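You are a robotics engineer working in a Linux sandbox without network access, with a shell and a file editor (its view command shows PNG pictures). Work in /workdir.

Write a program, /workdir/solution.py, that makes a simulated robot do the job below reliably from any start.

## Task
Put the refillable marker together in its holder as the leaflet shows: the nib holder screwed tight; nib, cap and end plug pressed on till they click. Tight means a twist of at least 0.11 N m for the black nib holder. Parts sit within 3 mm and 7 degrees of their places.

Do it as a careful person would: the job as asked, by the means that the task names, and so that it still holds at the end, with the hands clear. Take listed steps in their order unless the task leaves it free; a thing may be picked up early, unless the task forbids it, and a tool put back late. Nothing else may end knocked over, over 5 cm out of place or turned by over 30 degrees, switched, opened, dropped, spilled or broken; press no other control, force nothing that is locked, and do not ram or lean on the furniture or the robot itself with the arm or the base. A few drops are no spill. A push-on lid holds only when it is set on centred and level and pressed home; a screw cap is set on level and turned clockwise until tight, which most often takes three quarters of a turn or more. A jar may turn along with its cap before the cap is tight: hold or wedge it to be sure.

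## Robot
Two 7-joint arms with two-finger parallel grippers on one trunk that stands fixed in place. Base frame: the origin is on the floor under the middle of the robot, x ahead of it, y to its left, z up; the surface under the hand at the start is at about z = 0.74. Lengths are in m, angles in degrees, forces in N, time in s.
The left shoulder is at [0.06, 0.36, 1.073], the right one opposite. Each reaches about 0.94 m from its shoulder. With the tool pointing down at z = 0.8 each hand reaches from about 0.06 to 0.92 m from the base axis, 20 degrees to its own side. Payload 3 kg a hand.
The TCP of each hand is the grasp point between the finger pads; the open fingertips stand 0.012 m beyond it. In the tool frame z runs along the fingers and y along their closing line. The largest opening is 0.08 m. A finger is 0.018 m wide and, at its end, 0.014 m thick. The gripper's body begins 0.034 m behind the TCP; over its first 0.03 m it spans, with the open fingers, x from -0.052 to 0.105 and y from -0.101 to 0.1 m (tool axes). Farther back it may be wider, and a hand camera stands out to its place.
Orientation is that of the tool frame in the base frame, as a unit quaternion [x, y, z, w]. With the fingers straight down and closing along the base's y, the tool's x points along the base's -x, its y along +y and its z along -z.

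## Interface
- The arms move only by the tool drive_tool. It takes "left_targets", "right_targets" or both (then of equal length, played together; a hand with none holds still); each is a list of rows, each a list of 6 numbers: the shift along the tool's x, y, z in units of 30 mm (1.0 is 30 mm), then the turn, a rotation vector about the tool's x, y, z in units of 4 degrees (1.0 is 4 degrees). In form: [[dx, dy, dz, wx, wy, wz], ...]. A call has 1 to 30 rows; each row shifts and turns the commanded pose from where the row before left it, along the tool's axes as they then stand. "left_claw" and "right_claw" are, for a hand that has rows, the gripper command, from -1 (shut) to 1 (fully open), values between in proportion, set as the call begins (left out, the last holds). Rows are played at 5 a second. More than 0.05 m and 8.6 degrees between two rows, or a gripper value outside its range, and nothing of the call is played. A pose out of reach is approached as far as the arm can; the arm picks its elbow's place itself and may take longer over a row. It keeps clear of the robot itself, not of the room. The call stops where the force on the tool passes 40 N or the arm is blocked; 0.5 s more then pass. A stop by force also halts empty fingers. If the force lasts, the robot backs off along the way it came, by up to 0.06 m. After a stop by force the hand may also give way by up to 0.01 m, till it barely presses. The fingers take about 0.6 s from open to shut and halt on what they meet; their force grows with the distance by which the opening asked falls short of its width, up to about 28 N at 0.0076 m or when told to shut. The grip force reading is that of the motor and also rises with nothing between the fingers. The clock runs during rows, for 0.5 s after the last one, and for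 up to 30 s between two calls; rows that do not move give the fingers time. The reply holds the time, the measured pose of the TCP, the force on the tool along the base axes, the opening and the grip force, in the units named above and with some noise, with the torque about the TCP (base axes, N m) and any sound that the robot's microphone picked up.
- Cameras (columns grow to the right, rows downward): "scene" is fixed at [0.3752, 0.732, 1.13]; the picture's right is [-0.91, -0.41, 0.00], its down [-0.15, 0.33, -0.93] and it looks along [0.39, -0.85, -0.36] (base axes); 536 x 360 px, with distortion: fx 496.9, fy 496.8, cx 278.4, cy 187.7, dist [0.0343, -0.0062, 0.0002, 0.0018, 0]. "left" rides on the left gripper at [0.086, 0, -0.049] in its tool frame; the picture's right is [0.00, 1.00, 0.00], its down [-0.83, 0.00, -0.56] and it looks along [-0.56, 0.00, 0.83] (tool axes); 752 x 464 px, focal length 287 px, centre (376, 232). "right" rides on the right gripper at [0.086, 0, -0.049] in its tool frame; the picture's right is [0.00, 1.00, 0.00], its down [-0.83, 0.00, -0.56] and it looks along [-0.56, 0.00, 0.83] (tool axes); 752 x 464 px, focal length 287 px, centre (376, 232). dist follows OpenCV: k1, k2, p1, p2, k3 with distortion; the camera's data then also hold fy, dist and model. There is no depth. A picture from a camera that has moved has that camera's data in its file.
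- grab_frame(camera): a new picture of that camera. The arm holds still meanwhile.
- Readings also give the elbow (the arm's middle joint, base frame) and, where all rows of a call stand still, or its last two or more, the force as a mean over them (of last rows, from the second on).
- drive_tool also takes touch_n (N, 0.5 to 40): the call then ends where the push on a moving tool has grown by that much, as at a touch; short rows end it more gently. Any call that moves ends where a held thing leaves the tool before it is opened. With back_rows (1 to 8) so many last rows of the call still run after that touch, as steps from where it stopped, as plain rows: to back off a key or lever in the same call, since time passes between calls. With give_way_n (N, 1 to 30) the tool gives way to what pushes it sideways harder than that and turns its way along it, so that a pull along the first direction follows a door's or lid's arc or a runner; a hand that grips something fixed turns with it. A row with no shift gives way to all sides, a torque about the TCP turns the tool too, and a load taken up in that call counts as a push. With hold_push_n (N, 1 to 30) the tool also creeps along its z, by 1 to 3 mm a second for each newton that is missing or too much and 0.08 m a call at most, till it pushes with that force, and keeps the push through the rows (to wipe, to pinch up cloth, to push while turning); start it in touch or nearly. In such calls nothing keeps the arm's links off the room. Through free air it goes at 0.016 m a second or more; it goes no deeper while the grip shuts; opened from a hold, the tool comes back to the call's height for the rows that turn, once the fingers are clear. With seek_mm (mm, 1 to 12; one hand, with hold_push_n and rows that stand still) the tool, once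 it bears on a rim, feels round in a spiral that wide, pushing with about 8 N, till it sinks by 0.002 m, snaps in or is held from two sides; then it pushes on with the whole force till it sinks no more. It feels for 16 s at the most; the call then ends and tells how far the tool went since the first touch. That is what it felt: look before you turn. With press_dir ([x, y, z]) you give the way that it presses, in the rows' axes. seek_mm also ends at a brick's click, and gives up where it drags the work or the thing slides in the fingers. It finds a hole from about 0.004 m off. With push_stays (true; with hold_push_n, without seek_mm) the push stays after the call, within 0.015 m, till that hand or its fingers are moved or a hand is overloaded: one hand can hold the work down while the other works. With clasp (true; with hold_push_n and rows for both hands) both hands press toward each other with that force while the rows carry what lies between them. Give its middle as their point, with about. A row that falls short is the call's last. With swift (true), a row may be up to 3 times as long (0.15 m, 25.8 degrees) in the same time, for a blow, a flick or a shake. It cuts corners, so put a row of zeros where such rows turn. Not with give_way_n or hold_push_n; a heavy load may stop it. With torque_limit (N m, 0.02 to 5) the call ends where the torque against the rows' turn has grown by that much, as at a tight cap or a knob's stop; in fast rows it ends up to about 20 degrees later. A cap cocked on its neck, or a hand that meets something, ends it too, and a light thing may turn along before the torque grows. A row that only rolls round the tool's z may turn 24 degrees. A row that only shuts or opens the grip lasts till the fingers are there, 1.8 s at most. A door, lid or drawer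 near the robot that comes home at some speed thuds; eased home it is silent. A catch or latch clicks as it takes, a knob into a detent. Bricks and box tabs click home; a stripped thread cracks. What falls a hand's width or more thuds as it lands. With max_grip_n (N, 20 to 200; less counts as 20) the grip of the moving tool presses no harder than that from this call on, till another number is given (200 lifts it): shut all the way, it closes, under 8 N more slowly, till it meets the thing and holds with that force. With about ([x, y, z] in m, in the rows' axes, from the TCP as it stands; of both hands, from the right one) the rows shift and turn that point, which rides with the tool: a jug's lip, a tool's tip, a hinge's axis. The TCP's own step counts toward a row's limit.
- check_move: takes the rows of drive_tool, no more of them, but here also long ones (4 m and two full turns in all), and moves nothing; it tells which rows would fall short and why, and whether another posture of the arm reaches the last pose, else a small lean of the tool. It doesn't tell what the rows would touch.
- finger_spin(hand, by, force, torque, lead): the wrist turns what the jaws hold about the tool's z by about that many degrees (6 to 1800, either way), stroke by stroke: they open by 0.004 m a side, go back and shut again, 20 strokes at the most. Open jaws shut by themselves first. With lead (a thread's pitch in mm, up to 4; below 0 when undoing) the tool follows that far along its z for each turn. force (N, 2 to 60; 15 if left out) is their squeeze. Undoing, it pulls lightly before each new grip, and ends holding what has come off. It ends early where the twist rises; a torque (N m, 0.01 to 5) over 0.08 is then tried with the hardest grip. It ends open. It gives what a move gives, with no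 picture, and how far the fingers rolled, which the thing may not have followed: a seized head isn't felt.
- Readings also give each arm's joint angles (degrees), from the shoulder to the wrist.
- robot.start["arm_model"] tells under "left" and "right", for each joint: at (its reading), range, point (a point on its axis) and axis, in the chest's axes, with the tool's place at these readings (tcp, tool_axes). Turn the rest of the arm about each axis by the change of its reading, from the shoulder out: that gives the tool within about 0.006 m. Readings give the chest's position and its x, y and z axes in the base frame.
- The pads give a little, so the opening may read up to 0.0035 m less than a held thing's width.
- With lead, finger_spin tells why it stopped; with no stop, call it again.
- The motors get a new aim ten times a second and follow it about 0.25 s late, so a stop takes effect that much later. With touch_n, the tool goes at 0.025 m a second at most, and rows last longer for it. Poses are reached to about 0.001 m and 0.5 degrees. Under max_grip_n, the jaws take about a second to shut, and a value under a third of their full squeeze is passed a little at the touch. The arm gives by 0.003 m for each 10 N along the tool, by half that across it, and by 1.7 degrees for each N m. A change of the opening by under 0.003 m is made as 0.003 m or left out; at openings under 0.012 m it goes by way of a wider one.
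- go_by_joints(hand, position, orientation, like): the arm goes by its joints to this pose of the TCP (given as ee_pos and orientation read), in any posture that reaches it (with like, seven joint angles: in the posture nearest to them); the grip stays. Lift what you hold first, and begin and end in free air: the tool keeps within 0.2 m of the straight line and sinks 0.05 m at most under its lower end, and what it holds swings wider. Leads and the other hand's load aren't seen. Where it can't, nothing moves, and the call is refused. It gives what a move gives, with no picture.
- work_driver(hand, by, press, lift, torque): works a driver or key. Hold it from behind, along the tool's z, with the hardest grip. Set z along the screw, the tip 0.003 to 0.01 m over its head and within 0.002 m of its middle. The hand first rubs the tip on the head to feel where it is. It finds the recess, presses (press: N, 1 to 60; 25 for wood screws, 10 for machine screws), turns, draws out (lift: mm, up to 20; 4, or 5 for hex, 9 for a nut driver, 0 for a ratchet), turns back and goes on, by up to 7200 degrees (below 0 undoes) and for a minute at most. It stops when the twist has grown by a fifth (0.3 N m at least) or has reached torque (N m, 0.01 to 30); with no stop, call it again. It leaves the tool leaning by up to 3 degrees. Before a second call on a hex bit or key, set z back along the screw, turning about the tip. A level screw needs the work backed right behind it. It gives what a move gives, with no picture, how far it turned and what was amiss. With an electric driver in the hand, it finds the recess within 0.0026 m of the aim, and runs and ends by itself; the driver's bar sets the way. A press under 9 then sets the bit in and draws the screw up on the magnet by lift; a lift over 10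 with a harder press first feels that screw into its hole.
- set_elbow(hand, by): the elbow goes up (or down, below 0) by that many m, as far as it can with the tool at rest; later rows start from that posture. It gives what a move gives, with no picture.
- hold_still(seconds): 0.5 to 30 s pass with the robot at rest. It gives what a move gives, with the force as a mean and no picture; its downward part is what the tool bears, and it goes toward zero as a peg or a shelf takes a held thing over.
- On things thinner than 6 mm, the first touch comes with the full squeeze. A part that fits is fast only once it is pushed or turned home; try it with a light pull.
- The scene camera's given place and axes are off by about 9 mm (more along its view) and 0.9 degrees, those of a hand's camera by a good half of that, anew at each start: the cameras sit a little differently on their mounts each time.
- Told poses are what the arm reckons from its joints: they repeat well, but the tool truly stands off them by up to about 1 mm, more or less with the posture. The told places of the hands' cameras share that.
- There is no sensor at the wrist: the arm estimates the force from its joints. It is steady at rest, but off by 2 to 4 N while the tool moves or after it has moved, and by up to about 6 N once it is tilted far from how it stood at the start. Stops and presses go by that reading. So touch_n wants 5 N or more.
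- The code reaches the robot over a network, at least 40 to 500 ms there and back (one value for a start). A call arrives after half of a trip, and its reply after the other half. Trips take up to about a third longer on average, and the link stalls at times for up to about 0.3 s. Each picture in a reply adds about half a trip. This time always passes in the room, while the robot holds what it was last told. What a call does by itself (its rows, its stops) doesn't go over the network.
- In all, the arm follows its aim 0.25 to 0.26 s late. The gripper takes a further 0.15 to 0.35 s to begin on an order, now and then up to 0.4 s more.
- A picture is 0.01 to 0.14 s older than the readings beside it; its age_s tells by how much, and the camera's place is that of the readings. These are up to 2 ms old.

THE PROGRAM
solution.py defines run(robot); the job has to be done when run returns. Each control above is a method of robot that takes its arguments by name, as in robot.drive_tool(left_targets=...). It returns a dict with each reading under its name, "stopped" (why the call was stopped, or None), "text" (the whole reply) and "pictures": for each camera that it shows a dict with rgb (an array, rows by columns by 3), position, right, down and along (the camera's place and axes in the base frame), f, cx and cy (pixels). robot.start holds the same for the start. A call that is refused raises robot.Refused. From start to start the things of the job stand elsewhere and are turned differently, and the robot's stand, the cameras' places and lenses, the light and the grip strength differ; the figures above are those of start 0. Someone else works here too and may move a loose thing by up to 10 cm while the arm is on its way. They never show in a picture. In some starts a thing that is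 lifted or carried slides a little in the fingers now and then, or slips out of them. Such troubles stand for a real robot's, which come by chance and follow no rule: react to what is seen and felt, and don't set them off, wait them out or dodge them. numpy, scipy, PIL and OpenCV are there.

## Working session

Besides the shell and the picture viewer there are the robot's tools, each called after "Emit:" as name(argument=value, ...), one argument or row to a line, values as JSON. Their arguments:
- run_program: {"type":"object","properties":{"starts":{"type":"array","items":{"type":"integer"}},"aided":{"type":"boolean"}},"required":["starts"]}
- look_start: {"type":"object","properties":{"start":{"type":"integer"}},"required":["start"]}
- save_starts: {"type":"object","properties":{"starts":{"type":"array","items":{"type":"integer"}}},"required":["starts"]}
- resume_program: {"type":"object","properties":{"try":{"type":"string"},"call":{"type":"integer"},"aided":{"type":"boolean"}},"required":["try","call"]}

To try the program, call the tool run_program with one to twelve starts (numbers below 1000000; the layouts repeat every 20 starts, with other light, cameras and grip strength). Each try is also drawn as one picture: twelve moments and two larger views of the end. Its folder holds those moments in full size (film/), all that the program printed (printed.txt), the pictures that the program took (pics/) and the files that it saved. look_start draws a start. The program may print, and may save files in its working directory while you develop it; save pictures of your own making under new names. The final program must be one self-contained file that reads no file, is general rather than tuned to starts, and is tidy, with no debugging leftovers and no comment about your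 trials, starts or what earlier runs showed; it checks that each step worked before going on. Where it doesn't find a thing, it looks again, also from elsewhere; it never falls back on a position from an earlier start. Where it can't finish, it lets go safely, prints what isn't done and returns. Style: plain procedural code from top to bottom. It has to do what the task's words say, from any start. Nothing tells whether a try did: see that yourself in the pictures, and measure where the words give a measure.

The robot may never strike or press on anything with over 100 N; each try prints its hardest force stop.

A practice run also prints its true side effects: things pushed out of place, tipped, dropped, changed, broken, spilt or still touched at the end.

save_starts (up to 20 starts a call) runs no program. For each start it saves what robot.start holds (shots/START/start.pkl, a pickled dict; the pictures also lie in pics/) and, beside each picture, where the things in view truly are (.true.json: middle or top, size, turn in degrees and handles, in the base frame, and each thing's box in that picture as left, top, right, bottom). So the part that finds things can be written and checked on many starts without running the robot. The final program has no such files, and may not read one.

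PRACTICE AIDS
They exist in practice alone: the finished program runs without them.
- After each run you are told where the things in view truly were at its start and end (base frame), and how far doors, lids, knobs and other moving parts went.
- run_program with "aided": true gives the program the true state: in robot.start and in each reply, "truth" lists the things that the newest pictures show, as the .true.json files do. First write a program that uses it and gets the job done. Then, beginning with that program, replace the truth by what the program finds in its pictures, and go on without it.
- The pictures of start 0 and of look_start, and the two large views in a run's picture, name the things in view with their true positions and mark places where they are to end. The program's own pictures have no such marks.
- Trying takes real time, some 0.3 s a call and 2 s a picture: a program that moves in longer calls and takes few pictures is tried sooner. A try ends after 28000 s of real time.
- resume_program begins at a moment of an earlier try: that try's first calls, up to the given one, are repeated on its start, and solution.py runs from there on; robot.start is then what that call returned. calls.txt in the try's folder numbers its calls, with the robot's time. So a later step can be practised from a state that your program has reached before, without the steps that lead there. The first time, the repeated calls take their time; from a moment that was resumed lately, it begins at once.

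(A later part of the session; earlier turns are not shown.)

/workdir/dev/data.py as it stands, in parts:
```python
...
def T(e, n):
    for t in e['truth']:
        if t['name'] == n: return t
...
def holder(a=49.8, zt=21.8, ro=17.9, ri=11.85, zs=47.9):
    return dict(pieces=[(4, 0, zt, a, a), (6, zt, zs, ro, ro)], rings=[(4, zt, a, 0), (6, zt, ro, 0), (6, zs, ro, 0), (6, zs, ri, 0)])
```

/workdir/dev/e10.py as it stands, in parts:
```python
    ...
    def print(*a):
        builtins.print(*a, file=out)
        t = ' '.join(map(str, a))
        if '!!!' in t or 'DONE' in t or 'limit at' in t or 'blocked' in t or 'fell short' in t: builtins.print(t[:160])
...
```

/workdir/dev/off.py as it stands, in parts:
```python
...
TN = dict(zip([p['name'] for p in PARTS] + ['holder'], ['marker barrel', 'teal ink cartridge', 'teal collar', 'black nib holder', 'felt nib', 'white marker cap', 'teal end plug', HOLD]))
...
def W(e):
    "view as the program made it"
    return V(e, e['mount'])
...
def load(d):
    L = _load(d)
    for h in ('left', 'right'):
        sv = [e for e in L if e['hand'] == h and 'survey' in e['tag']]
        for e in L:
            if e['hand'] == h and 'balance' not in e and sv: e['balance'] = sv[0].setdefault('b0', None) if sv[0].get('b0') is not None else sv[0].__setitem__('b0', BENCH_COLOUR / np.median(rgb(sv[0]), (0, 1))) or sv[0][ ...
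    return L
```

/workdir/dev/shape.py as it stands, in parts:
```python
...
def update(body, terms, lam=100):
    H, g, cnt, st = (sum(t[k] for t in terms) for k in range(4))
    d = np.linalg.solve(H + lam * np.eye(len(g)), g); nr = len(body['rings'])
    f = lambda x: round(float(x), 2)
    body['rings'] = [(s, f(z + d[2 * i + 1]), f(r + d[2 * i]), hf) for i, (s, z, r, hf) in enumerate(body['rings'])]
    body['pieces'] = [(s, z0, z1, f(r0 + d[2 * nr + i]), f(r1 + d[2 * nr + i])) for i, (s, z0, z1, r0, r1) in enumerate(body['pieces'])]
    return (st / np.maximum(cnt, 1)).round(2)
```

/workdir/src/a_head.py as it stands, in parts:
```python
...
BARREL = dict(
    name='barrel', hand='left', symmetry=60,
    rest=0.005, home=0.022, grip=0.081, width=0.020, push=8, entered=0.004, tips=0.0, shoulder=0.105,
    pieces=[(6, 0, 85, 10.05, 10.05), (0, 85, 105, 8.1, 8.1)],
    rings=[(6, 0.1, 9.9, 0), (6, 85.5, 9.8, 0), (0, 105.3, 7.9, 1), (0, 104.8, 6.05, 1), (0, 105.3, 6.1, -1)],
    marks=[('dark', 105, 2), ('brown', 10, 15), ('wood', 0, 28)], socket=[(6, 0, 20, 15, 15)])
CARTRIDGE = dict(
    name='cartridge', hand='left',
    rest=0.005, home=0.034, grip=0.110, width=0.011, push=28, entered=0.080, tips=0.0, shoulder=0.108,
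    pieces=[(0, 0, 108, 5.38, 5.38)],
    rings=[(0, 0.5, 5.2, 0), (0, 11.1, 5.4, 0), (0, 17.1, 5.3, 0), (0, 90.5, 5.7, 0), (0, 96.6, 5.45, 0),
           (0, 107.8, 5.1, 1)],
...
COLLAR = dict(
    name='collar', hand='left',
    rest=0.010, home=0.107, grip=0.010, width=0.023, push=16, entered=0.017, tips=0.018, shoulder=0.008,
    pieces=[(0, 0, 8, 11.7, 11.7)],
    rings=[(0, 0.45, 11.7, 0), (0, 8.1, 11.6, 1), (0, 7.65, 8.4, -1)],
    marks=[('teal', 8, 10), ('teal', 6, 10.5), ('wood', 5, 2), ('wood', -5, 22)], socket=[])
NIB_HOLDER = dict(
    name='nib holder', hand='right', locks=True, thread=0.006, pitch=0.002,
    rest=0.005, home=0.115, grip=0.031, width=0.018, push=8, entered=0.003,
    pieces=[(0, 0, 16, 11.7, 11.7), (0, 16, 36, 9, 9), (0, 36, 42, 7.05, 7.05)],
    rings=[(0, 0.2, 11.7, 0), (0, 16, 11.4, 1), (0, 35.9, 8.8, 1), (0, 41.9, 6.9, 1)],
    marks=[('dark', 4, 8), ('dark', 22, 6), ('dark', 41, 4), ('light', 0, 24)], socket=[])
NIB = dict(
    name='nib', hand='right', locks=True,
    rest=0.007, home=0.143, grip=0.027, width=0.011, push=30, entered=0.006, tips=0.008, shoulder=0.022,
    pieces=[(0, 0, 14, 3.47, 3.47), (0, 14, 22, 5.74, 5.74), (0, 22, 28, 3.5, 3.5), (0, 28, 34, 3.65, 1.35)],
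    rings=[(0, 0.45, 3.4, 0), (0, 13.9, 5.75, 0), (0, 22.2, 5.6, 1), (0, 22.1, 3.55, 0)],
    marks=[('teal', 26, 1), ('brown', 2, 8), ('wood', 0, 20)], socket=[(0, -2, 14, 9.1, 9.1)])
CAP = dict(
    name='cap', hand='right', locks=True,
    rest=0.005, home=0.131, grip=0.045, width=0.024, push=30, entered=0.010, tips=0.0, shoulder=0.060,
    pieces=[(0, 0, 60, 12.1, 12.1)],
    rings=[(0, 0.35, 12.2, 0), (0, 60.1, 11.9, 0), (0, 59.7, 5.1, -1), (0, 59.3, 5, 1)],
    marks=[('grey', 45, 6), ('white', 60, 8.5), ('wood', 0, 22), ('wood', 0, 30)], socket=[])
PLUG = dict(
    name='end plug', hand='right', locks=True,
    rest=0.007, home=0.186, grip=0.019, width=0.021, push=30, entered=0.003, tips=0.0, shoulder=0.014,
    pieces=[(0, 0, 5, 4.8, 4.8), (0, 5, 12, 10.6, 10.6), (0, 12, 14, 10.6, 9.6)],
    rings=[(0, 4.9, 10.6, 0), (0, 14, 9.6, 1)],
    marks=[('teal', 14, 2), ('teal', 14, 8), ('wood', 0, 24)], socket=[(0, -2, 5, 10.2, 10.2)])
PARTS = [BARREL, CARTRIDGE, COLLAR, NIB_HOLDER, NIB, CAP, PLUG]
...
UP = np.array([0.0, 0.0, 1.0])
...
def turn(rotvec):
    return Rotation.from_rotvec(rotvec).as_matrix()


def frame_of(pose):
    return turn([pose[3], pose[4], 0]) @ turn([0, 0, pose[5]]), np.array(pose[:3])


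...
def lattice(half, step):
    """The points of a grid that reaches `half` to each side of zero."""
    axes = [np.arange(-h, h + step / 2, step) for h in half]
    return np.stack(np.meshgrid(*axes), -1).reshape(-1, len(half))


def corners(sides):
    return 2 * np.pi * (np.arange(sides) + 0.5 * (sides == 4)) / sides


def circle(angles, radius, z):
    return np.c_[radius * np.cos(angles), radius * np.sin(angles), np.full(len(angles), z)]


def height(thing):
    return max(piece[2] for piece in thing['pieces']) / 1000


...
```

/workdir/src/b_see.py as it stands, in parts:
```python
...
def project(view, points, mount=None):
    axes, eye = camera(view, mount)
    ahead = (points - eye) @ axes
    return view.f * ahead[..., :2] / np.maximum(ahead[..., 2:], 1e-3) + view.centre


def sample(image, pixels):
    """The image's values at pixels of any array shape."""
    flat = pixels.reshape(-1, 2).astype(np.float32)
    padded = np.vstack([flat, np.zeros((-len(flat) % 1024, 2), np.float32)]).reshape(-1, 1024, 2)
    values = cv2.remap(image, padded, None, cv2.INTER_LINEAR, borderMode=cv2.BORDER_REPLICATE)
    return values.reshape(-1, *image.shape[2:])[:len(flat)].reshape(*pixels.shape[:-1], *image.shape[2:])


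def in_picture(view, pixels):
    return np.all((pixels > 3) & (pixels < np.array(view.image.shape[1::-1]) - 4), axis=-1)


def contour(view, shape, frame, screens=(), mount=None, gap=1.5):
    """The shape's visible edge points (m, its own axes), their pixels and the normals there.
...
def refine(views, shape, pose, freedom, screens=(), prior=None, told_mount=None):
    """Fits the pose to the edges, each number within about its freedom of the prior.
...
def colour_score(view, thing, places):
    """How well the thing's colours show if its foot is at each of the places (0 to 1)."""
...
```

View /workdir/m1.png

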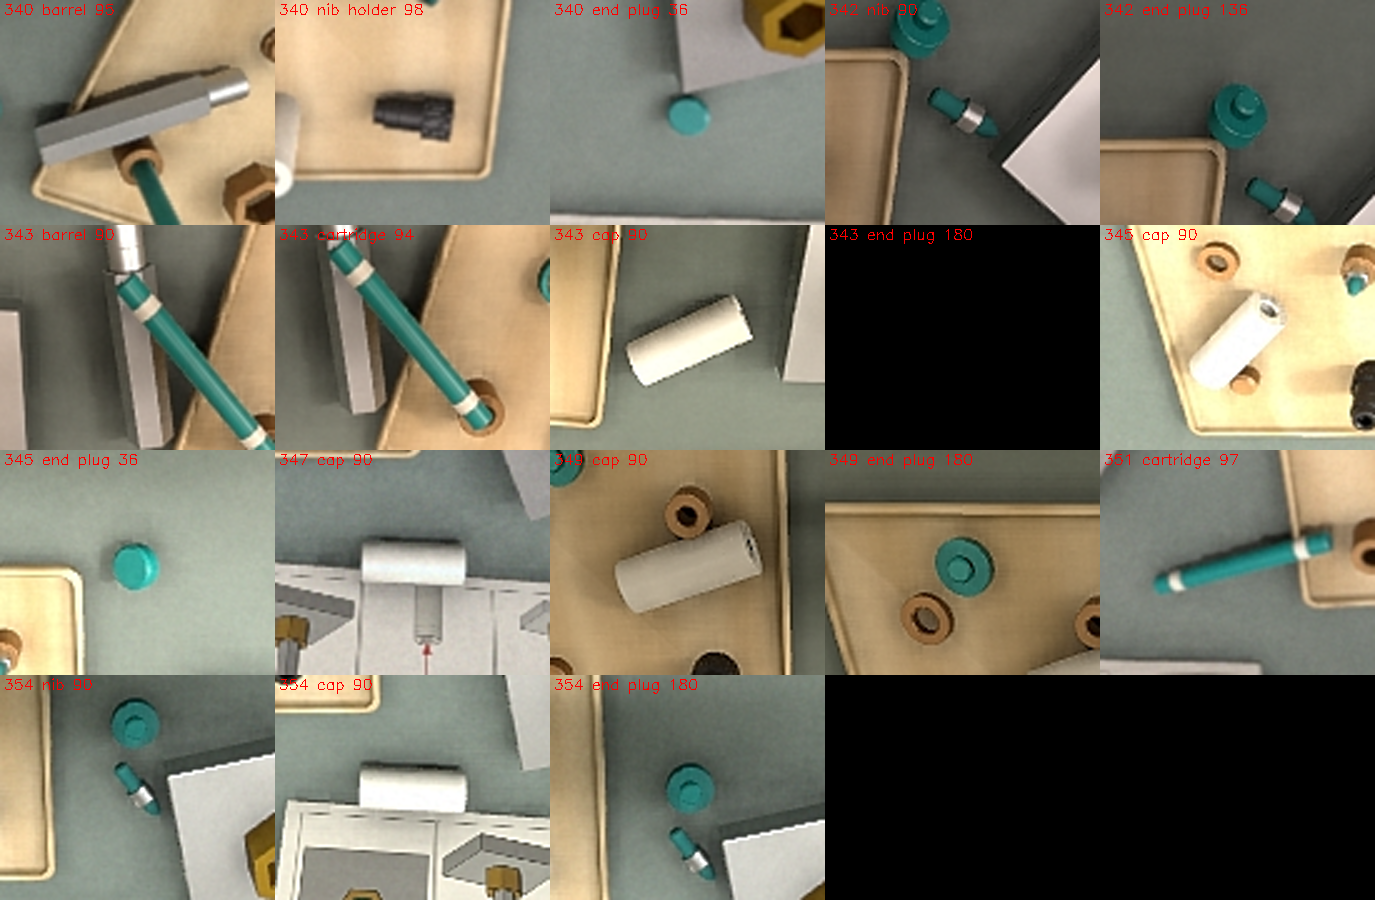

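```bash
cd /workdir; cat > dev/fall.py <<'E'
BARREL.update(hue=('grey', 50, 4), tilts=(0, 90))
CARTRIDGE.update(hue=('teal', 54, 2), tilts=(0, 90))
COLLAR.update(hue=('teal', 7, 10), tilts=(0,))
NIB_HOLDER.update(hue=('dark', 20, 5), tilts=(0, 98))
NIB.update(hue=('teal', 7, 1), tilts=(0, 90))
CAP.update(hue=('white', 30, 6), tilts=(0, 90, 180))
PLUG.update(hue=('teal', 10, 5), tilts=(0, 36, 136, 180))
CAP['rings'].append((0, 0, 9.5, 0))


def edge_score(view, shape, pose, shifts, screens=(), span=1):
    axes, origin = frame_of(pose)
    points, _, normals = contour(view, shape, (axes, origin), screens, gap=1.5 + span)
    if len(points) < 8:
        return np.zeros(len(shifts))
    pixels = project(view, points @ axes.T + origin + shifts[:, None])
    slope = np.linalg.norm(sample(view.image, pixels + span * normals) - sample(view.image, pixels - span * normals), axis=-1)
    return (np.minimum(slope / 28, 1) * in_picture(view, pixels)).mean(1)


def attitudes(part):
    """The poses in which the part can rest on a level top, with the middle of its colour over the origin."""
    for tilt in np.radians(part['tilts']):
        lift = max(r * np.sin(tilt) - z * np.cos(tilt) for _, z0, z1, r0, r1 in part['pieces'] for z, r in ((z0, r0), (z1, r1)))
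        for heading in corners(max(1, int(600 * height(part) * np.sin(tilt) + 12 * (np.sin(tilt) > 0.1)))):
            out = np.array([np.cos(heading), np.sin(heading)]) * np.sin(tilt) * part['hue'][1] / 1000
            yield np.r_[-out, lift / 1000, -tilt * np.sin(heading), tilt * np.cos(heading), heading + np.pi / 6]


def hue_score(views, part, places):
    kind, _, radius = part['hue']
    return np.mean([colour_score(view, dict(marks=[(kind, 0, radius)]), places) for view in views], 0)


def locate_fallen(views, part, places, out=None):
    found = []
    hues = {}
    for pose in attitudes(part):
        axes, origin = frame_of(pose)
        spot_ = (origin + axes[:, 2] * part['hue'][1] / 1000)
        key = round(spot_[2], 4)
        if key not in hues:
            hues[key] = hue_score(views, part, places + spot_)
        keep = hues[key] > 0.3
        if not keep.any(): continue
        middle = places[keep].mean(0)
        pose[:3] += middle
        score = np.sqrt(hues[key][keep]) * np.mean([edge_score(view, part, pose, places[keep] - middle, span=2) for view in views], 0)
        pose[:3] += places[keep][score.argmax()] - middle
        found.append((score.max(), pose))
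    found.sort(key=lambda f: -f[0])
    results = []
    for score, pose in found[:12]:
        for _ in range(2):
            pose, _, fit = refine(views, part, pose, [0.003, 0.003, 0.003, 0.05, 0.05, 0.1])
        axes, origin = frame_of(pose)
        hue = hue_score(views, part, (origin + axes[:, 2] * part['hue'][1] / 1000)[None])[0]
        results.append((fit * np.sqrt(hue), fit, hue, score, pose))
    results.sort(key=lambda f: -f[0])
    return results
E
cat > dev/ft.py <<'E'
from off import *
exec(open('/workdir/dev/fall.py').read())
from multiprocessing import Pool
cv2.setNumThreads(1)
def job(a):
    d, k = a; part = PARTS[k]
    L=load(d); E=L[-8:]
    es=[e for e in E if e['hand']==part['hand']]
    t=next((t for t in [T(e,TN[part['name']]) for e in es] if t),None)
    rng=np.random.default_rng(k)
    views=[W(e) for e in es]; holder=es[0]['seen']['holder']
    places=np.r_[t['centre'][:2]+rng.uniform(-.08,.08,2), es[0]['level']+0.002]+lattice((0.2,0.2,0),0.004)
    local=(places-holder[:3])@frame_of(holder)[0]
    places[:,2]+=0.019*(np.abs(local[:,:2]).max(1)<0.05)
    t0=time.time(); R=locate_fallen(views,part,places); dt=time.time()-t0
    s='%s %-10s t%3d z%2d %4.1fs '%(d[-3:],part['name'],t['tilt'],1000*t['foot_top_z'][0]-740,dt)
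    shown=[]
    for m,fit,hue,score,pose in R:
        ax,o=frame_of(pose); c=o+ax[:,2]*height(part)/2
        if any(np.linalg.norm(c-c2)<0.004 and ax[:,2]@a2>0.95 for c2,a2 in shown): continue
        shown.append((c,ax[:,2]))
        if len(shown)<4: s+=' | m%.2f f%.2f s%.2f d%.1f t%d'%(m,fit,score,1000*np.linalg.norm(c-t['centre']),np.degrees(np.arccos(np.clip(ax[2,2],-1,1))))
    return s
if __name__=='__main__':
    ks=[int(x) for x in sys.argv[1]] if len(sys.argv)>1 else range(7)
    with Pool() as p:
        for s in p.map(job,[(d,k) for k in ks for d in sorted(glob.glob('/workdir/runs/024_*'))],1): print(s)
E
nproc; cd dev; time OMP_NUM_THREADS=1 python3 ft.py
```

```text
2
340 barrel     t 95 z 3 21.8s  | m0.82 f0.82 s0.77 d0.8 t94 | m0.56 f0.56 s0.80 d0.5 t85 | m0.46 f0.46 s0.78 d3.9 t89
342 barrel     t  0 z 5 22.7s  | m0.48 f0.48 s0.66 d149.8 t90 | m0.47 f0.47 s0.60 d175.7 t91 | m0.43 f0.43 s0.68 d159.6 t86
343 barrel     t 90 z-5 21.4s  | m0.67 f0.71 s0.80 d1.2 t89 | m0.63 f0.64 s0.86 d20.0 t90 | m0.55 f0.55 s0.77 d212.6 t91
345 barrel     t  0 z 5 23.8s  | m0.43 f0.43 s0.69 d171.6 t90 | m0.39 f0.39 s0.66 d203.0 t91 | m0.37 f0.37 s0.67 d181.0 t86
347 barrel     t  0 z 5 21.7s  | m0.55 f0.55 s0.73 d200.2 t88 | m0.50 f0.50 s0.68 d203.0 t89 | m0.50 f0.50 s0.69 d213.3 t87
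349 barrel     t  0 z 5 22.3s  | m0.45 f0.45 s0.67 d174.9 t89 | m0.44 f0.44 s0.63 d151.1 t91 | m0.42 f0.42 s0.69 d162.4 t87
351 barrel     t  0 z 5 21.0s  | m0.48 f0.48 s0.68 d225.2 t88 | m0.40 f0.40 s0.67 d255.8 t87 | m0.39 f0.39 s0.64 d224.9 t92
354 barrel     t  0 z 5 20.8s  | m0.45 f0.45 s0.64 d192.6 t87 | m0.44 f0.44 s0.66 d173.5 t91 | m0.42 f0.42 s0.61 d172.3 t93
340 cartridge  t  0 z 5  1.0s  | m0.70 f0.70 s0.92 d1.0 t0 | m0.24 f0.24 s0.60 d105.6 t89 | m0.24 f0.24 s0.58 d96.8 t89
342 cartridge  t  0 z 5  1.0s  | m0.63 f0.63 s0.93 d2.7 t0 | m0.19 f0.27 s0.38 d46.4 t86 | m0.17 f0.24 s0.43 d50.7 t88
343 cartridge  t 94 z18  1.3s  | m0.41 f0.42 s0.80 d21.3 t87 | m0.41 f0.41 s0.79 d21.7 t92 | m0.41 f0.41 s0.82 d22.3 t91
345 cartridge  t  0 z 5  1.0s  | m0.60 f0.60 s0.89 d2.9 t2 | m0.20 f0.34 s0.48 d82.5 t91 | m0.20 f0.33 s0.48 d80.1 t86
347 cartridge  t  0 z 5  1.0s  | m0.76 f0.76 s0.91 d0.7 t1 | m0.25 f0.29 s0.50 d80.2 t88 | m0.23 f0.27 s0.49 d80.2 t91
349 cartridge  t  0 z22  1.1s  | m0.78 f0.78 s0.93 d2.7 t0 | m0.31 f0.38 s0.47 d52.5 t89 | m0.28 f0.34 s0.45 d51.8 t92
351 cartridge  t 97 z-1  1.2s  | m0.69 f0.69 s0.97 d0.8 t81 | m0.58 f0.58 s0.97 d2.8 t93 | m0.54 f0.54 s0.93 d5.8 t89
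354 cartridge  t  0 z 5  1.0s  | m0.63 f0.63 s0.86 d1.2 t0 | m0.16 f0.21 s0.42 d85.6 t90 | m0.16 f0.20 s0.41 d75.3 t90
340 collar     t  0 z 0  0.1s  | m0.92 f0.92 s0.99 d2.1 t1
342 collar     t  3 z 9  0.1s  | m0.30 f0.46 s0.53 d10.3 t0
343 collar     t  0 z 5  0.1s  | m0.84 f0.89 s0.78 d0.4 t1
345 collar     t  3 z 9  0.1s  | m0.53 f0.58 s0.76 d5.1 t1
347 collar     t  0 z 5  0.1s  | m0.89 f0.89 s0.97 d1.6 t1
349 collar     t  0 z 5  0.1s  | m0.85 f0.86 s0.98 d1.7 t2
351 collar     t  7 z 8  0.1s  | m0.60 f0.64 s0.83 d3.2 t2
354 collar     t  0 z 5  0.1s  | m0.80 f0.83 s0.91 d1.8 t1
340 nib holder t 98 z-2  0.9s  | m0.58 f0.75 s0.84 d1.1 t99 | m0.50 f0.54 s0.77 d4.9 t95 | m0.41 f0.44 s0.75 d4.0 t100
342 nib holder t  0 z 5  0.9s  | m0.31 f0.38 s0.62 d140.0 t96 | m0.31 f0.48 s0.60 d4.3 t3 | m0.28 f0.34 s0.58 d179.9 t98
343 nib holder t  0 z 5  0.8s  | m0.86 f0.86 s0.97 d1.4 t1 | m0.45 f0.48 s0.69 d16.7 t100 | m0.41 f0.44 s0.73 d20.1 t100
345 nib holder t  0 z 5  0.8s  | m0.88 f0.90 s0.98 d1.6 t2 | m0.52 f0.56 s0.83 d16.6 t98 | m0.52 f0.57 s0.79 d20.0 t99
347 nib holder t  0 z 5  0.9s  | m0.82 f0.83 s0.98 d1.5 t2 | m0.40 f0.44 s0.75 d17.8 t98 | m0.40 f0.41 s0.75 d133.4 t99
349 nib holder t  0 z 5  0.9s  | m0.85 f0.86 s0.97 d2.3 t1 | m0.46 f0.52 s0.74 d21.3 t100 | m0.43 f0.47 s0.76 d20.7 t99
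351 nib holder t  0 z22  0.9s  | m0.74 f0.75 s0.96 d1.0 t2 | m0.44 f0.44 s0.85 d12.1 t98 | m0.42 f0.44 s0.80 d12.2 t99
354 nib holder t  0 z 5  0.9s  | m0.83 f0.83 s0.99 d0.7 t1 | m0.43 f0.47 s0.76 d19.7 t100 | m0.40 f0.43 s0.73 d16.8 t98
340 nib        t  0 z 7  0.9s  | m0.38 f0.38 s0.82 d194.1 t91 | m0.34 f0.34 s0.80 d190.9 t88 | m0.32 f0.35 s0.78 d188.5 t90
342 nib        t 90 z-1  0.8s  | m0.75 f0.75 s0.94 d1.4 t90 | m0.56 f0.56 s0.85 d2.5 t88 | m0.40 f0.40 s0.82 d3.9 t90
343 nib        t  0 z 7  0.8s  | m0.29 f0.41 s0.52 d15.0 t89 | m0.26 f0.37 s0.49 d300.7 t90 | m0.25 f0.39 s0.51 d16.7 t89
345 nib        t  0 z 7  0.9s  | m0.36 f0.36 s0.73 d79.2 t89 | m0.34 f0.34 s0.73 d84.8 t91 | m0.31 f0.31 s0.73 d90.6 t90
347 nib        t  0 z 7  0.8s  | m0.35 f0.35 s0.75 d99.9 t90 | m0.34 f0.34 s0.74 d99.8 t90 | m0.31 f0.31 s0.72 d103.3 t88
349 nib        t  0 z 0  0.9s  | m0.33 f0.40 s0.75 d122.3 t3 | m0.30 f0.38 s0.65 d128.2 t90 | m0.28 f0.37 s0.65 d112.0 t89
351 nib        t  0 z22  0.9s  | m0.58 f0.58 s0.96 d147.0 t89 | m0.49 f0.49 s0.96 d172.4 t91 | m0.49 f0.50 s0.95 d147.0 t90
354 nib        t 90 z-3  0.9s  | m0.80 f0.80 s0.93 d2.2 t90 | m0.54 f0.54 s0.81 d3.2 t88 | m0.54 f0.54 s0.85 d1.8 t87
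340 cap        t  0 z 5 10.9s  | m0.48 f0.48 s0.79 d156.6 t91 | m0.47 f0.47 s0.64 d153.6 t84 | m0.45 f0.45 s0.76 d154.8 t87
342 cap        t  0 z 5 10.1s  | m0.66 f0.89 s0.67 d0.5 t0 | m0.55 f0.55 s0.85 d148.5 t89 | m0.51 f0.52 s0.85 d149.2 t90
343 cap        t 90 z-5 10.3s  | m0.87 f0.87 s0.90 d0.8 t89 | m0.84 f0.84 s0.90 d1.3 t90 | m0.57 f0.57 s0.84 d113.6 t88
345 cap        t 90 z 3 11.6s  | m0.80 f0.81 s0.80 d1.6 t89 | m0.70 f0.70 s0.70 d1.1 t85 | m0.47 f0.47 s0.72 d151.6 t91
347 cap        t 90 z-3 12.0s  | m0.85 f0.86 s0.91 d1.8 t89 | m0.83 f0.84 s0.92 d1.8 t90 | m0.46 f0.47 s0.86 d7.8 t85
349 cap        t 90 z 2  7.7s  | m0.85 f0.85 s0.90 d1.1 t89 | m0.81 f0.81 s0.88 d0.8 t89 | m0.52 f0.52 s0.79 d146.6 t93
351 cap        t  0 z 5  9.9s  | m0.50 f0.57 s0.67 d245.1 t89 | m0.33 f0.36 s0.68 d131.6 t90 | m0.33 f0.36 s0.67 d132.0 t90
354 cap        t 90 z-4 11.1s  | m0.80 f0.80 s0.91 d1.9 t90 | m0.80 f0.80 s0.92 d1.9 t89
340 end plug   t 36 z-5  0.7s  | m0.84 f0.84 s0.99 d1.7 t1 | m0.78 f0.78 s0.98 d4.5 t36 | m0.76 f0.76 s0.97 d5.2 t36
342 end plug   t136 z-3  0.7s  | m0.74 f0.85 s0.75 d3.3 t36 | m0.73 f0.84 s0.78 d2.4 t1 | m0.72 f0.84 s0.76 d4.1 t35
343 end plug   t180 z 0  0.1s 
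345 end plug   t 36 z-7  0.7s  | m0.95 f0.95 s1.00 d1.3 t34 | m0.90 f0.90 s1.00 d2.4 t36 | m0.88 f0.88 s1.00 d2.4 t35
347 end plug   t  0 z22  0.7s  | m0.87 f0.87 s1.00 d1.1 t38 | m0.87 f0.87 s1.00 d1.5 t1 | m0.83 f0.83 s1.00 d0.8 t36
349 end plug   t180 z 5  0.7s  | m0.72 f0.83 s0.65 d1.3 t33 | m0.71 f0.82 s0.65 d1.7 t34 | m0.70 f0.81 s0.65 d1.3 t34
351 end plug   t  0 z 5  0.7s  | m0.92 f0.92 s1.00 d0.6 t36 | m0.90 f0.90 s1.00 d0.8 t0 | m0.88 f0.88 s1.00 d1.4 t35
354 end plug   t180 z 0  0.7s  | m0.91 f0.91 s0.98 d1.8 t35 | m0.88 f0.88 s0.97 d1.2 t34 | m0.88 f0.88 s0.99 d1.0 t34
real	2m27.129s
user	4m32.936s
sys	0m17.900s
```

```bash
cd /workdir; cat > dev/fall.py <<'E'
BARREL.update(hue=('grey', 50, 4), tilts=(0, 90))
CARTRIDGE.update(hue=('teal', 54, 2), tilts=(0, 90))
COLLAR.update(hue=('teal', 7, 10), tilts=(0,))
NIB_HOLDER.update(hue=('dark', 20, 5), tilts=(0, 98))
NIB.update(hue=('teal', 7, 1), tilts=(0, 90))
CAP.update(hue=('grey', 30, 6), tilts=(0, 90, 180))
PLUG.update(hue=('teal', 10, 5), tilts=(0, 180))
CAP['rings'].append((0, 0, 9.5, 0))
PLUG['rings'].append((0, 0, 4.8, 0))


def edge_score(view, shape, pose, shifts, screens=(), span=1, gap=2.5):
    axes, origin = frame_of(pose)
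    points, _, normals = contour(view, shape, (axes, origin), screens, gap=gap)
    if len(points) < 8:
        return np.zeros(len(shifts))
    pixels = project(view, points @ axes.T + origin + shifts[:, None])
    slope = np.linalg.norm(sample(view.image, pixels + span * normals) - sample(view.image, pixels - span * normals), axis=-1)
    return (np.minimum(slope / 28, 1) * in_picture(view, pixels)).mean(1)


def surface(shape):
    return np.vstack([circle(corners(8), radius, z) for _, z0, z1, r0, r1 in shape['pieces']
                      for z, radius in np.linspace((z0, r0), (z1, r1), 8)]) / 1000


def locate_fallen(views, part, middle, half, holder):
    kind, z, radius = part['hue']
    results = []
    for tilt in np.radians(part['tilts']):
        axes = turn([0, tilt, 0])
        lift = -(surface(part) @ axes.T)[:, 2].min()
        headings = corners(int(12 + 600 * height(part))) if np.sin(tilt) > 0.5 else np.radians(range(0, part.get('symmetry', 1), 15))
        found = []
        for tile in middle + lattice((half, half, 0), 0.1):
            places = tile + lattice((0.05, 0.05, 0), 0.004)
            places[:, 2] = holder[2] + lift + 0.002 + 0.019 * (np.abs((places - holder[:3]) @ frame_of(holder)[0])[:, :2].max(1) < 0.05)
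            hue = np.mean([colour_score(view, dict(marks=[(kind, z * np.cos(tilt), radius)]), places) for view in views], 0)
            places, hue = places[hue > 0.3], hue[hue > 0.3]
            for heading in headings if len(places) else ():
                out = np.array([np.cos(heading), np.sin(heading), 0])
                pose = np.r_[places.mean(0) - out * np.sin(tilt) * z / 1000, tilt * np.cross(UP, out)[:2], heading + np.pi / 6]
                shifts = places - places.mean(0)
                score = np.sqrt(hue) * np.mean([edge_score(view, part, pose, shifts, span=2, gap=2 + 50 * height(part)) for view in views], 0)
                found.append((score.max(), np.r_[pose[:3] + shifts[score.argmax()], pose[3:]]))
        for score, pose in sorted(found, key=lambda f: -f[0])[:10]:
            for _ in range(2):
                pose, _, fit = refine(views, part, pose, [0.003, 0.003, 0.003, 0.05, 0.05, 0.1])
            count = sum(len(contour(view, part, frame_of(pose))[0]) for view in views)
            results.append(((fit - 0.55) * count, fit, 1, score, pose))
    results.sort(key=lambda f: -f[0])
    return results
E
python3 - <<'E'
s=open('/workdir/dev/ft.py').read()
a=s.index("    places=np.r_"); b=s.index("    t0=")
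s=s[:a]+"    middle=np.r_[t['centre'][:2]+rng.uniform(-.12,.12,2),0]\n"+s[b:]
s=s.replace("locate_fallen(views,part,places)","locate_fallen(views,part,middle,0.15,holder)").replace("m%.2f","m%.0f")
open('/workdir/dev/ft.py','w').write(s)
E
cd dev; time OMP_NUM_THREADS=1 python3 ft.py
```

```text
340 barrel     t 95 z 3 13.7s  | m220 f0.82 s0.78 d0.8 t94 | m4 f0.55 s0.76 d0.4 t85 | m-76 f0.46 s0.82 d3.8 t89
342 barrel     t  0 z 5 13.5s  | m-72 f0.47 s0.66 d207.2 t88 | m-80 f0.45 s0.66 d143.9 t90 | m-91 f0.45 s0.67 d194.6 t89
343 barrel     t 90 z-5 13.0s  | m139 f0.71 s0.81 d1.2 t89 | m10 f0.56 s0.79 d234.3 t89 | m-12 f0.54 s0.80 d29.1 t89
345 barrel     t  0 z 5 14.3s  | m-98 f0.44 s0.65 d321.9 t5 | m-105 f0.43 s0.73 d171.2 t90 | m-123 f0.41 s0.64 d315.1 t1
347 barrel     t  0 z 5 14.3s  | m-35 f0.51 s0.75 d202.7 t88 | m-39 f0.50 s0.72 d203.2 t89 | m-198 f0.32 s0.73 d291.5 t87
349 barrel     t  0 z 5 14.3s  | m-44 f0.50 s0.73 d152.7 t91 | m-66 f0.47 s0.68 d174.8 t92 | m-133 f0.40 s0.67 d173.3 t88
351 barrel     t  0 z 5 14.8s  | m-45 f0.50 s0.70 d227.6 t86 | m-53 f0.49 s0.76 d226.5 t90 | m-186 f0.32 s0.68 d139.9 t89
354 barrel     t  0 z 5 13.9s  | m-72 f0.46 s0.68 d293.6 t86 | m-94 f0.44 s0.70 d172.7 t91 | m-118 f0.41 s0.72 d168.7 t87
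340 cartridge  t  0 z 5  1.3s  | m129 f0.70 s0.89 d1.0 t0 | m-157 f0.37 s0.58 d12.5 t0 | m-262 f0.25 s0.58 d95.5 t89
342 cartridge  t  0 z 5  1.5s  | m111 f0.68 s0.80 d2.1 t0 | m-184 f0.34 s0.45 d9.8 t1 | m-241 f0.28 s0.57 d10.8 t1
343 cartridge  t 94 z18  1.7s  | m-96 f0.44 s0.79 d20.5 t87 | m-116 f0.42 s0.80 d19.6 t89 | m-192 f0.33 s0.53 d26.3 t1
345 cartridge  t  0 z 5  1.8s  | m27 f0.58 s0.89 d2.9 t2 | m-181 f0.35 s0.50 d29.0 t0 | m-195 f0.33 s0.50 d80.5 t86
347 cartridge  t  0 z 5  1.5s  | m177 f0.75 s0.89 d0.7 t1 | m-142 f0.39 s0.46 d11.4 t0 | m-244 f0.27 s0.50 d78.7 t88
349 cartridge  t  0 z22  1.6s  | m209 f0.79 s0.86 d2.7 t0 | m-129 f0.40 s0.46 d55.0 t93 | m-158 f0.37 s0.48 d52.4 t88
351 cartridge  t 97 z-1  2.1s  | m120 f0.69 s0.96 d0.8 t81 | m30 f0.58 s0.96 d2.8 t93 | m17 f0.57 s0.93 d9.7 t86
354 cartridge  t  0 z 5  1.1s  | m18 f0.57 s0.85 d1.3 t0 | m-289 f0.22 s0.48 d75.0 t90 | m-290 f0.22 s0.44 d85.0 t90
340 collar     t  0 z 0  0.1s  | m118 f0.92 s1.00 d2.1 t1 | m-2 f0.54 s0.97 d134.7 t1
342 collar     t  3 z 9  0.1s  | m-1 f0.55 s0.50 d7.0 t0 | m-69 f0.33 s0.41 d98.6 t1
343 collar     t  0 z 5  0.2s  | m27 f0.65 s0.76 d6.1 t0 | m-50 f0.39 s0.51 d75.6 t0 | m-59 f0.36 s0.60 d82.5 t0
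345 collar     t  3 z 9  0.1s  | m5 f0.57 s0.76 d5.9 t0 | m-75 f0.31 s0.40 d116.8 t0
347 collar     t  0 z 5  0.2s  | m107 f0.89 s1.00 d1.6 t1 | m-5 f0.53 s0.99 d247.7 t3 | m-88 f0.27 s0.37 d82.7 t0
349 collar     t  0 z 5  0.2s  | m96 f0.86 s0.93 d1.7 t1 | m-105 f0.22 s0.36 d128.1 t0 | m-109 f0.20 s0.37 d126.8 t1
351 collar     t  7 z 8  0.1s  | m-2 f0.54 s0.77 d7.2 t1 | m-70 f0.33 s0.70 d129.2 t1
354 collar     t  0 z 5  0.1s  | m89 f0.83 s0.87 d2.0 t1 | m-27 f0.47 s0.96 d236.4 t2
340 nib holder t 98 z-2  0.9s  | m85 f0.73 s0.80 d0.9 t100 | m-9 f0.53 s0.81 d5.6 t96 | m-50 f0.44 s0.81 d3.8 t95
342 nib holder t  0 z 5  1.4s  | m-17 f0.51 s0.62 d5.9 t2 | m-26 f0.49 s0.54 d1.2 t1 | m-61 f0.39 s0.55 d17.1 t97
343 nib holder t  0 z 5  1.1s  | m141 f0.86 s0.99 d1.4 t1 | m-29 f0.47 s0.75 d16.0 t98 | m-48 f0.43 s0.76 d16.2 t98
345 nib holder t  0 z 5  1.1s  | m161 f0.90 s0.98 d1.6 t2 | m9 f0.58 s0.80 d20.3 t99 | m4 f0.56 s0.85 d15.8 t97
347 nib holder t  0 z 5  1.2s  | m134 f0.84 s1.00 d1.5 t2 | m-53 f0.43 s0.76 d16.6 t98 | m-60 f0.42 s0.77 d14.0 t97
349 nib holder t  0 z 5  1.2s  | m142 f0.86 s0.98 d2.3 t1 | m-19 f0.50 s0.79 d19.9 t100 | m-33 f0.46 s0.73 d19.8 t99
351 nib holder t  0 z22  1.2s  | m98 f0.76 s0.99 d1.1 t2 | m-45 f0.43 s0.85 d12.3 t98 | m-60 f0.39 s0.79 d13.1 t98
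354 nib holder t  0 z 5  1.2s  | m126 f0.83 s0.99 d0.7 t1 | m-29 f0.47 s0.75 d16.6 t97 | m-47 f0.43 s0.73 d16.7 t97
340 nib        t  0 z 7  0.9s  | m-54 f0.40 s0.81 d194.1 t91 | m-71 f0.32 s0.81 d185.7 t90 | m-77 f0.32 s0.79 d187.6 t90
342 nib        t 90 z-1  1.2s  | m73 f0.77 s0.93 d1.4 t90 | m13 f0.59 s0.82 d2.6 t89 | m-41 f0.40 s0.89 d16.1 t2
343 nib        t  0 z 7  1.1s  | m-40 f0.41 s0.48 d304.4 t90 | m-48 f0.41 s0.49 d15.1 t89 | m-62 f0.37 s0.50 d17.4 t91
345 nib        t  0 z 7  1.2s  | m-64 f0.33 s0.76 d90.0 t1 | m-72 f0.33 s0.48 d278.1 t1 | m-72 f0.36 s0.76 d76.9 t89
347 nib        t  0 z 7  1.2s  | m-66 f0.31 s0.41 d10.1 t1 | m-68 f0.35 s0.75 d99.8 t90 | m-73 f0.35 s0.72 d99.7 t90
349 nib        t  0 z 0  1.7s  | m25 f0.65 s0.58 d3.2 t2 | m11 f0.59 s0.45 d5.0 t2 | m-33 f0.39 s0.51 d135.5 t0
351 nib        t  0 z22  2.0s  | m77 f0.81 s0.58 d2.3 t0 | m-18 f0.50 s0.97 d141.5 t89 | m-18 f0.50 s0.96 d143.4 t90
354 nib        t 90 z-3  1.5s  | m83 f0.81 s0.88 d2.2 t90 | m16 f0.60 s0.81 d2.9 t89 | m-32 f0.45 s0.81 d41.1 t89
340 cap        t  0 z 5 10.9s  | m201 f0.83 s0.81 d2.4 t1 | m91 f0.67 s0.81 d2.6 t179 | m-61 f0.47 s0.78 d157.6 t88
342 cap        t  0 z 5 10.6s  | m240 f0.89 s0.83 d0.5 t0 | m123 f0.71 s0.81 d0.5 t179 | m3 f0.55 s0.81 d148.6 t87
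343 cap        t 90 z-5 10.6s  | m243 f0.87 s0.92 d0.8 t89 | m213 f0.84 s0.92 d1.2 t90 | m-100 f0.40 s0.87 d218.1 t91
345 cap        t 90 z 3 11.6s  | m184 f0.81 s0.90 d1.6 t89 | m108 f0.69 s0.82 d1.7 t91 | m-56 f0.48 s0.72 d151.8 t91
347 cap        t 90 z-3 11.0s  | m241 f0.86 s0.92 d1.8 t89 | m218 f0.84 s0.94 d1.8 t90 | m-57 f0.47 s0.88 d7.6 t86
349 cap        t 90 z 2  9.6s  | m218 f0.85 s0.90 d1.0 t89 | m206 f0.82 s0.86 d0.8 t89 | m-40 f0.50 s0.78 d145.9 t86
351 cap        t  0 z 5  9.7s  | m177 f0.80 s0.80 d0.8 t1 | m44 f0.61 s0.80 d0.9 t179 | m6 f0.56 s0.77 d143.7 t85
354 cap        t 90 z-4 10.3s  | m191 f0.80 s0.91 d1.9 t89 | m190 f0.81 s0.92 d1.9 t90 | m-149 f0.36 s0.67 d62.9 t177
340 end plug   t 36 z-5  0.5s  | m65 f0.82 s0.99 d2.7 t1 | m-9 f0.52 s0.81 d4.7 t179 | m-21 f0.45 s0.57 d133.0 t0
342 end plug   t136 z-3  0.2s  | m52 f0.84 s0.86 d2.6 t1 | m21 f0.63 s0.78 d1.5 t179 | m-49 f0.32 s0.49 d35.4 t0
343 end plug   t180 z 0  0.1s 
345 end plug   t 36 z-7  0.2s  | m66 f0.86 s1.00 d1.8 t1 | m26 f0.63 s0.84 d2.1 t177 | m-26 f0.47 s0.56 d4.7 t179
347 end plug   t  0 z22  0.3s  | m70 f0.87 s1.00 d1.5 t1 | m31 f0.65 s0.81 d2.9 t178 | m-51 f0.32 s0.47 d4.8 t0
349 end plug   t180 z 5  0.3s  | m38 f0.71 s0.59 d1.5 t178 | m27 f0.72 s0.64 d4.1 t0 | m-44 f0.28 s0.31 d9.3 t0
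351 end plug   t  0 z 5  0.3s  | m77 f0.90 s1.00 d0.9 t0 | m23 f0.62 s0.80 d2.7 t178 | m-12 f0.50 s0.49 d156.0 t0
354 end plug   t180 z 0  0.2s  | m97 f0.86 s0.91 d0.6 t178 | m56 f0.81 s0.97 d2.1 t0 | m-44 f0.41 s0.68 d28.6 t179
real	1m59.496s
user	3m55.909s
sys	0m1.260s
```

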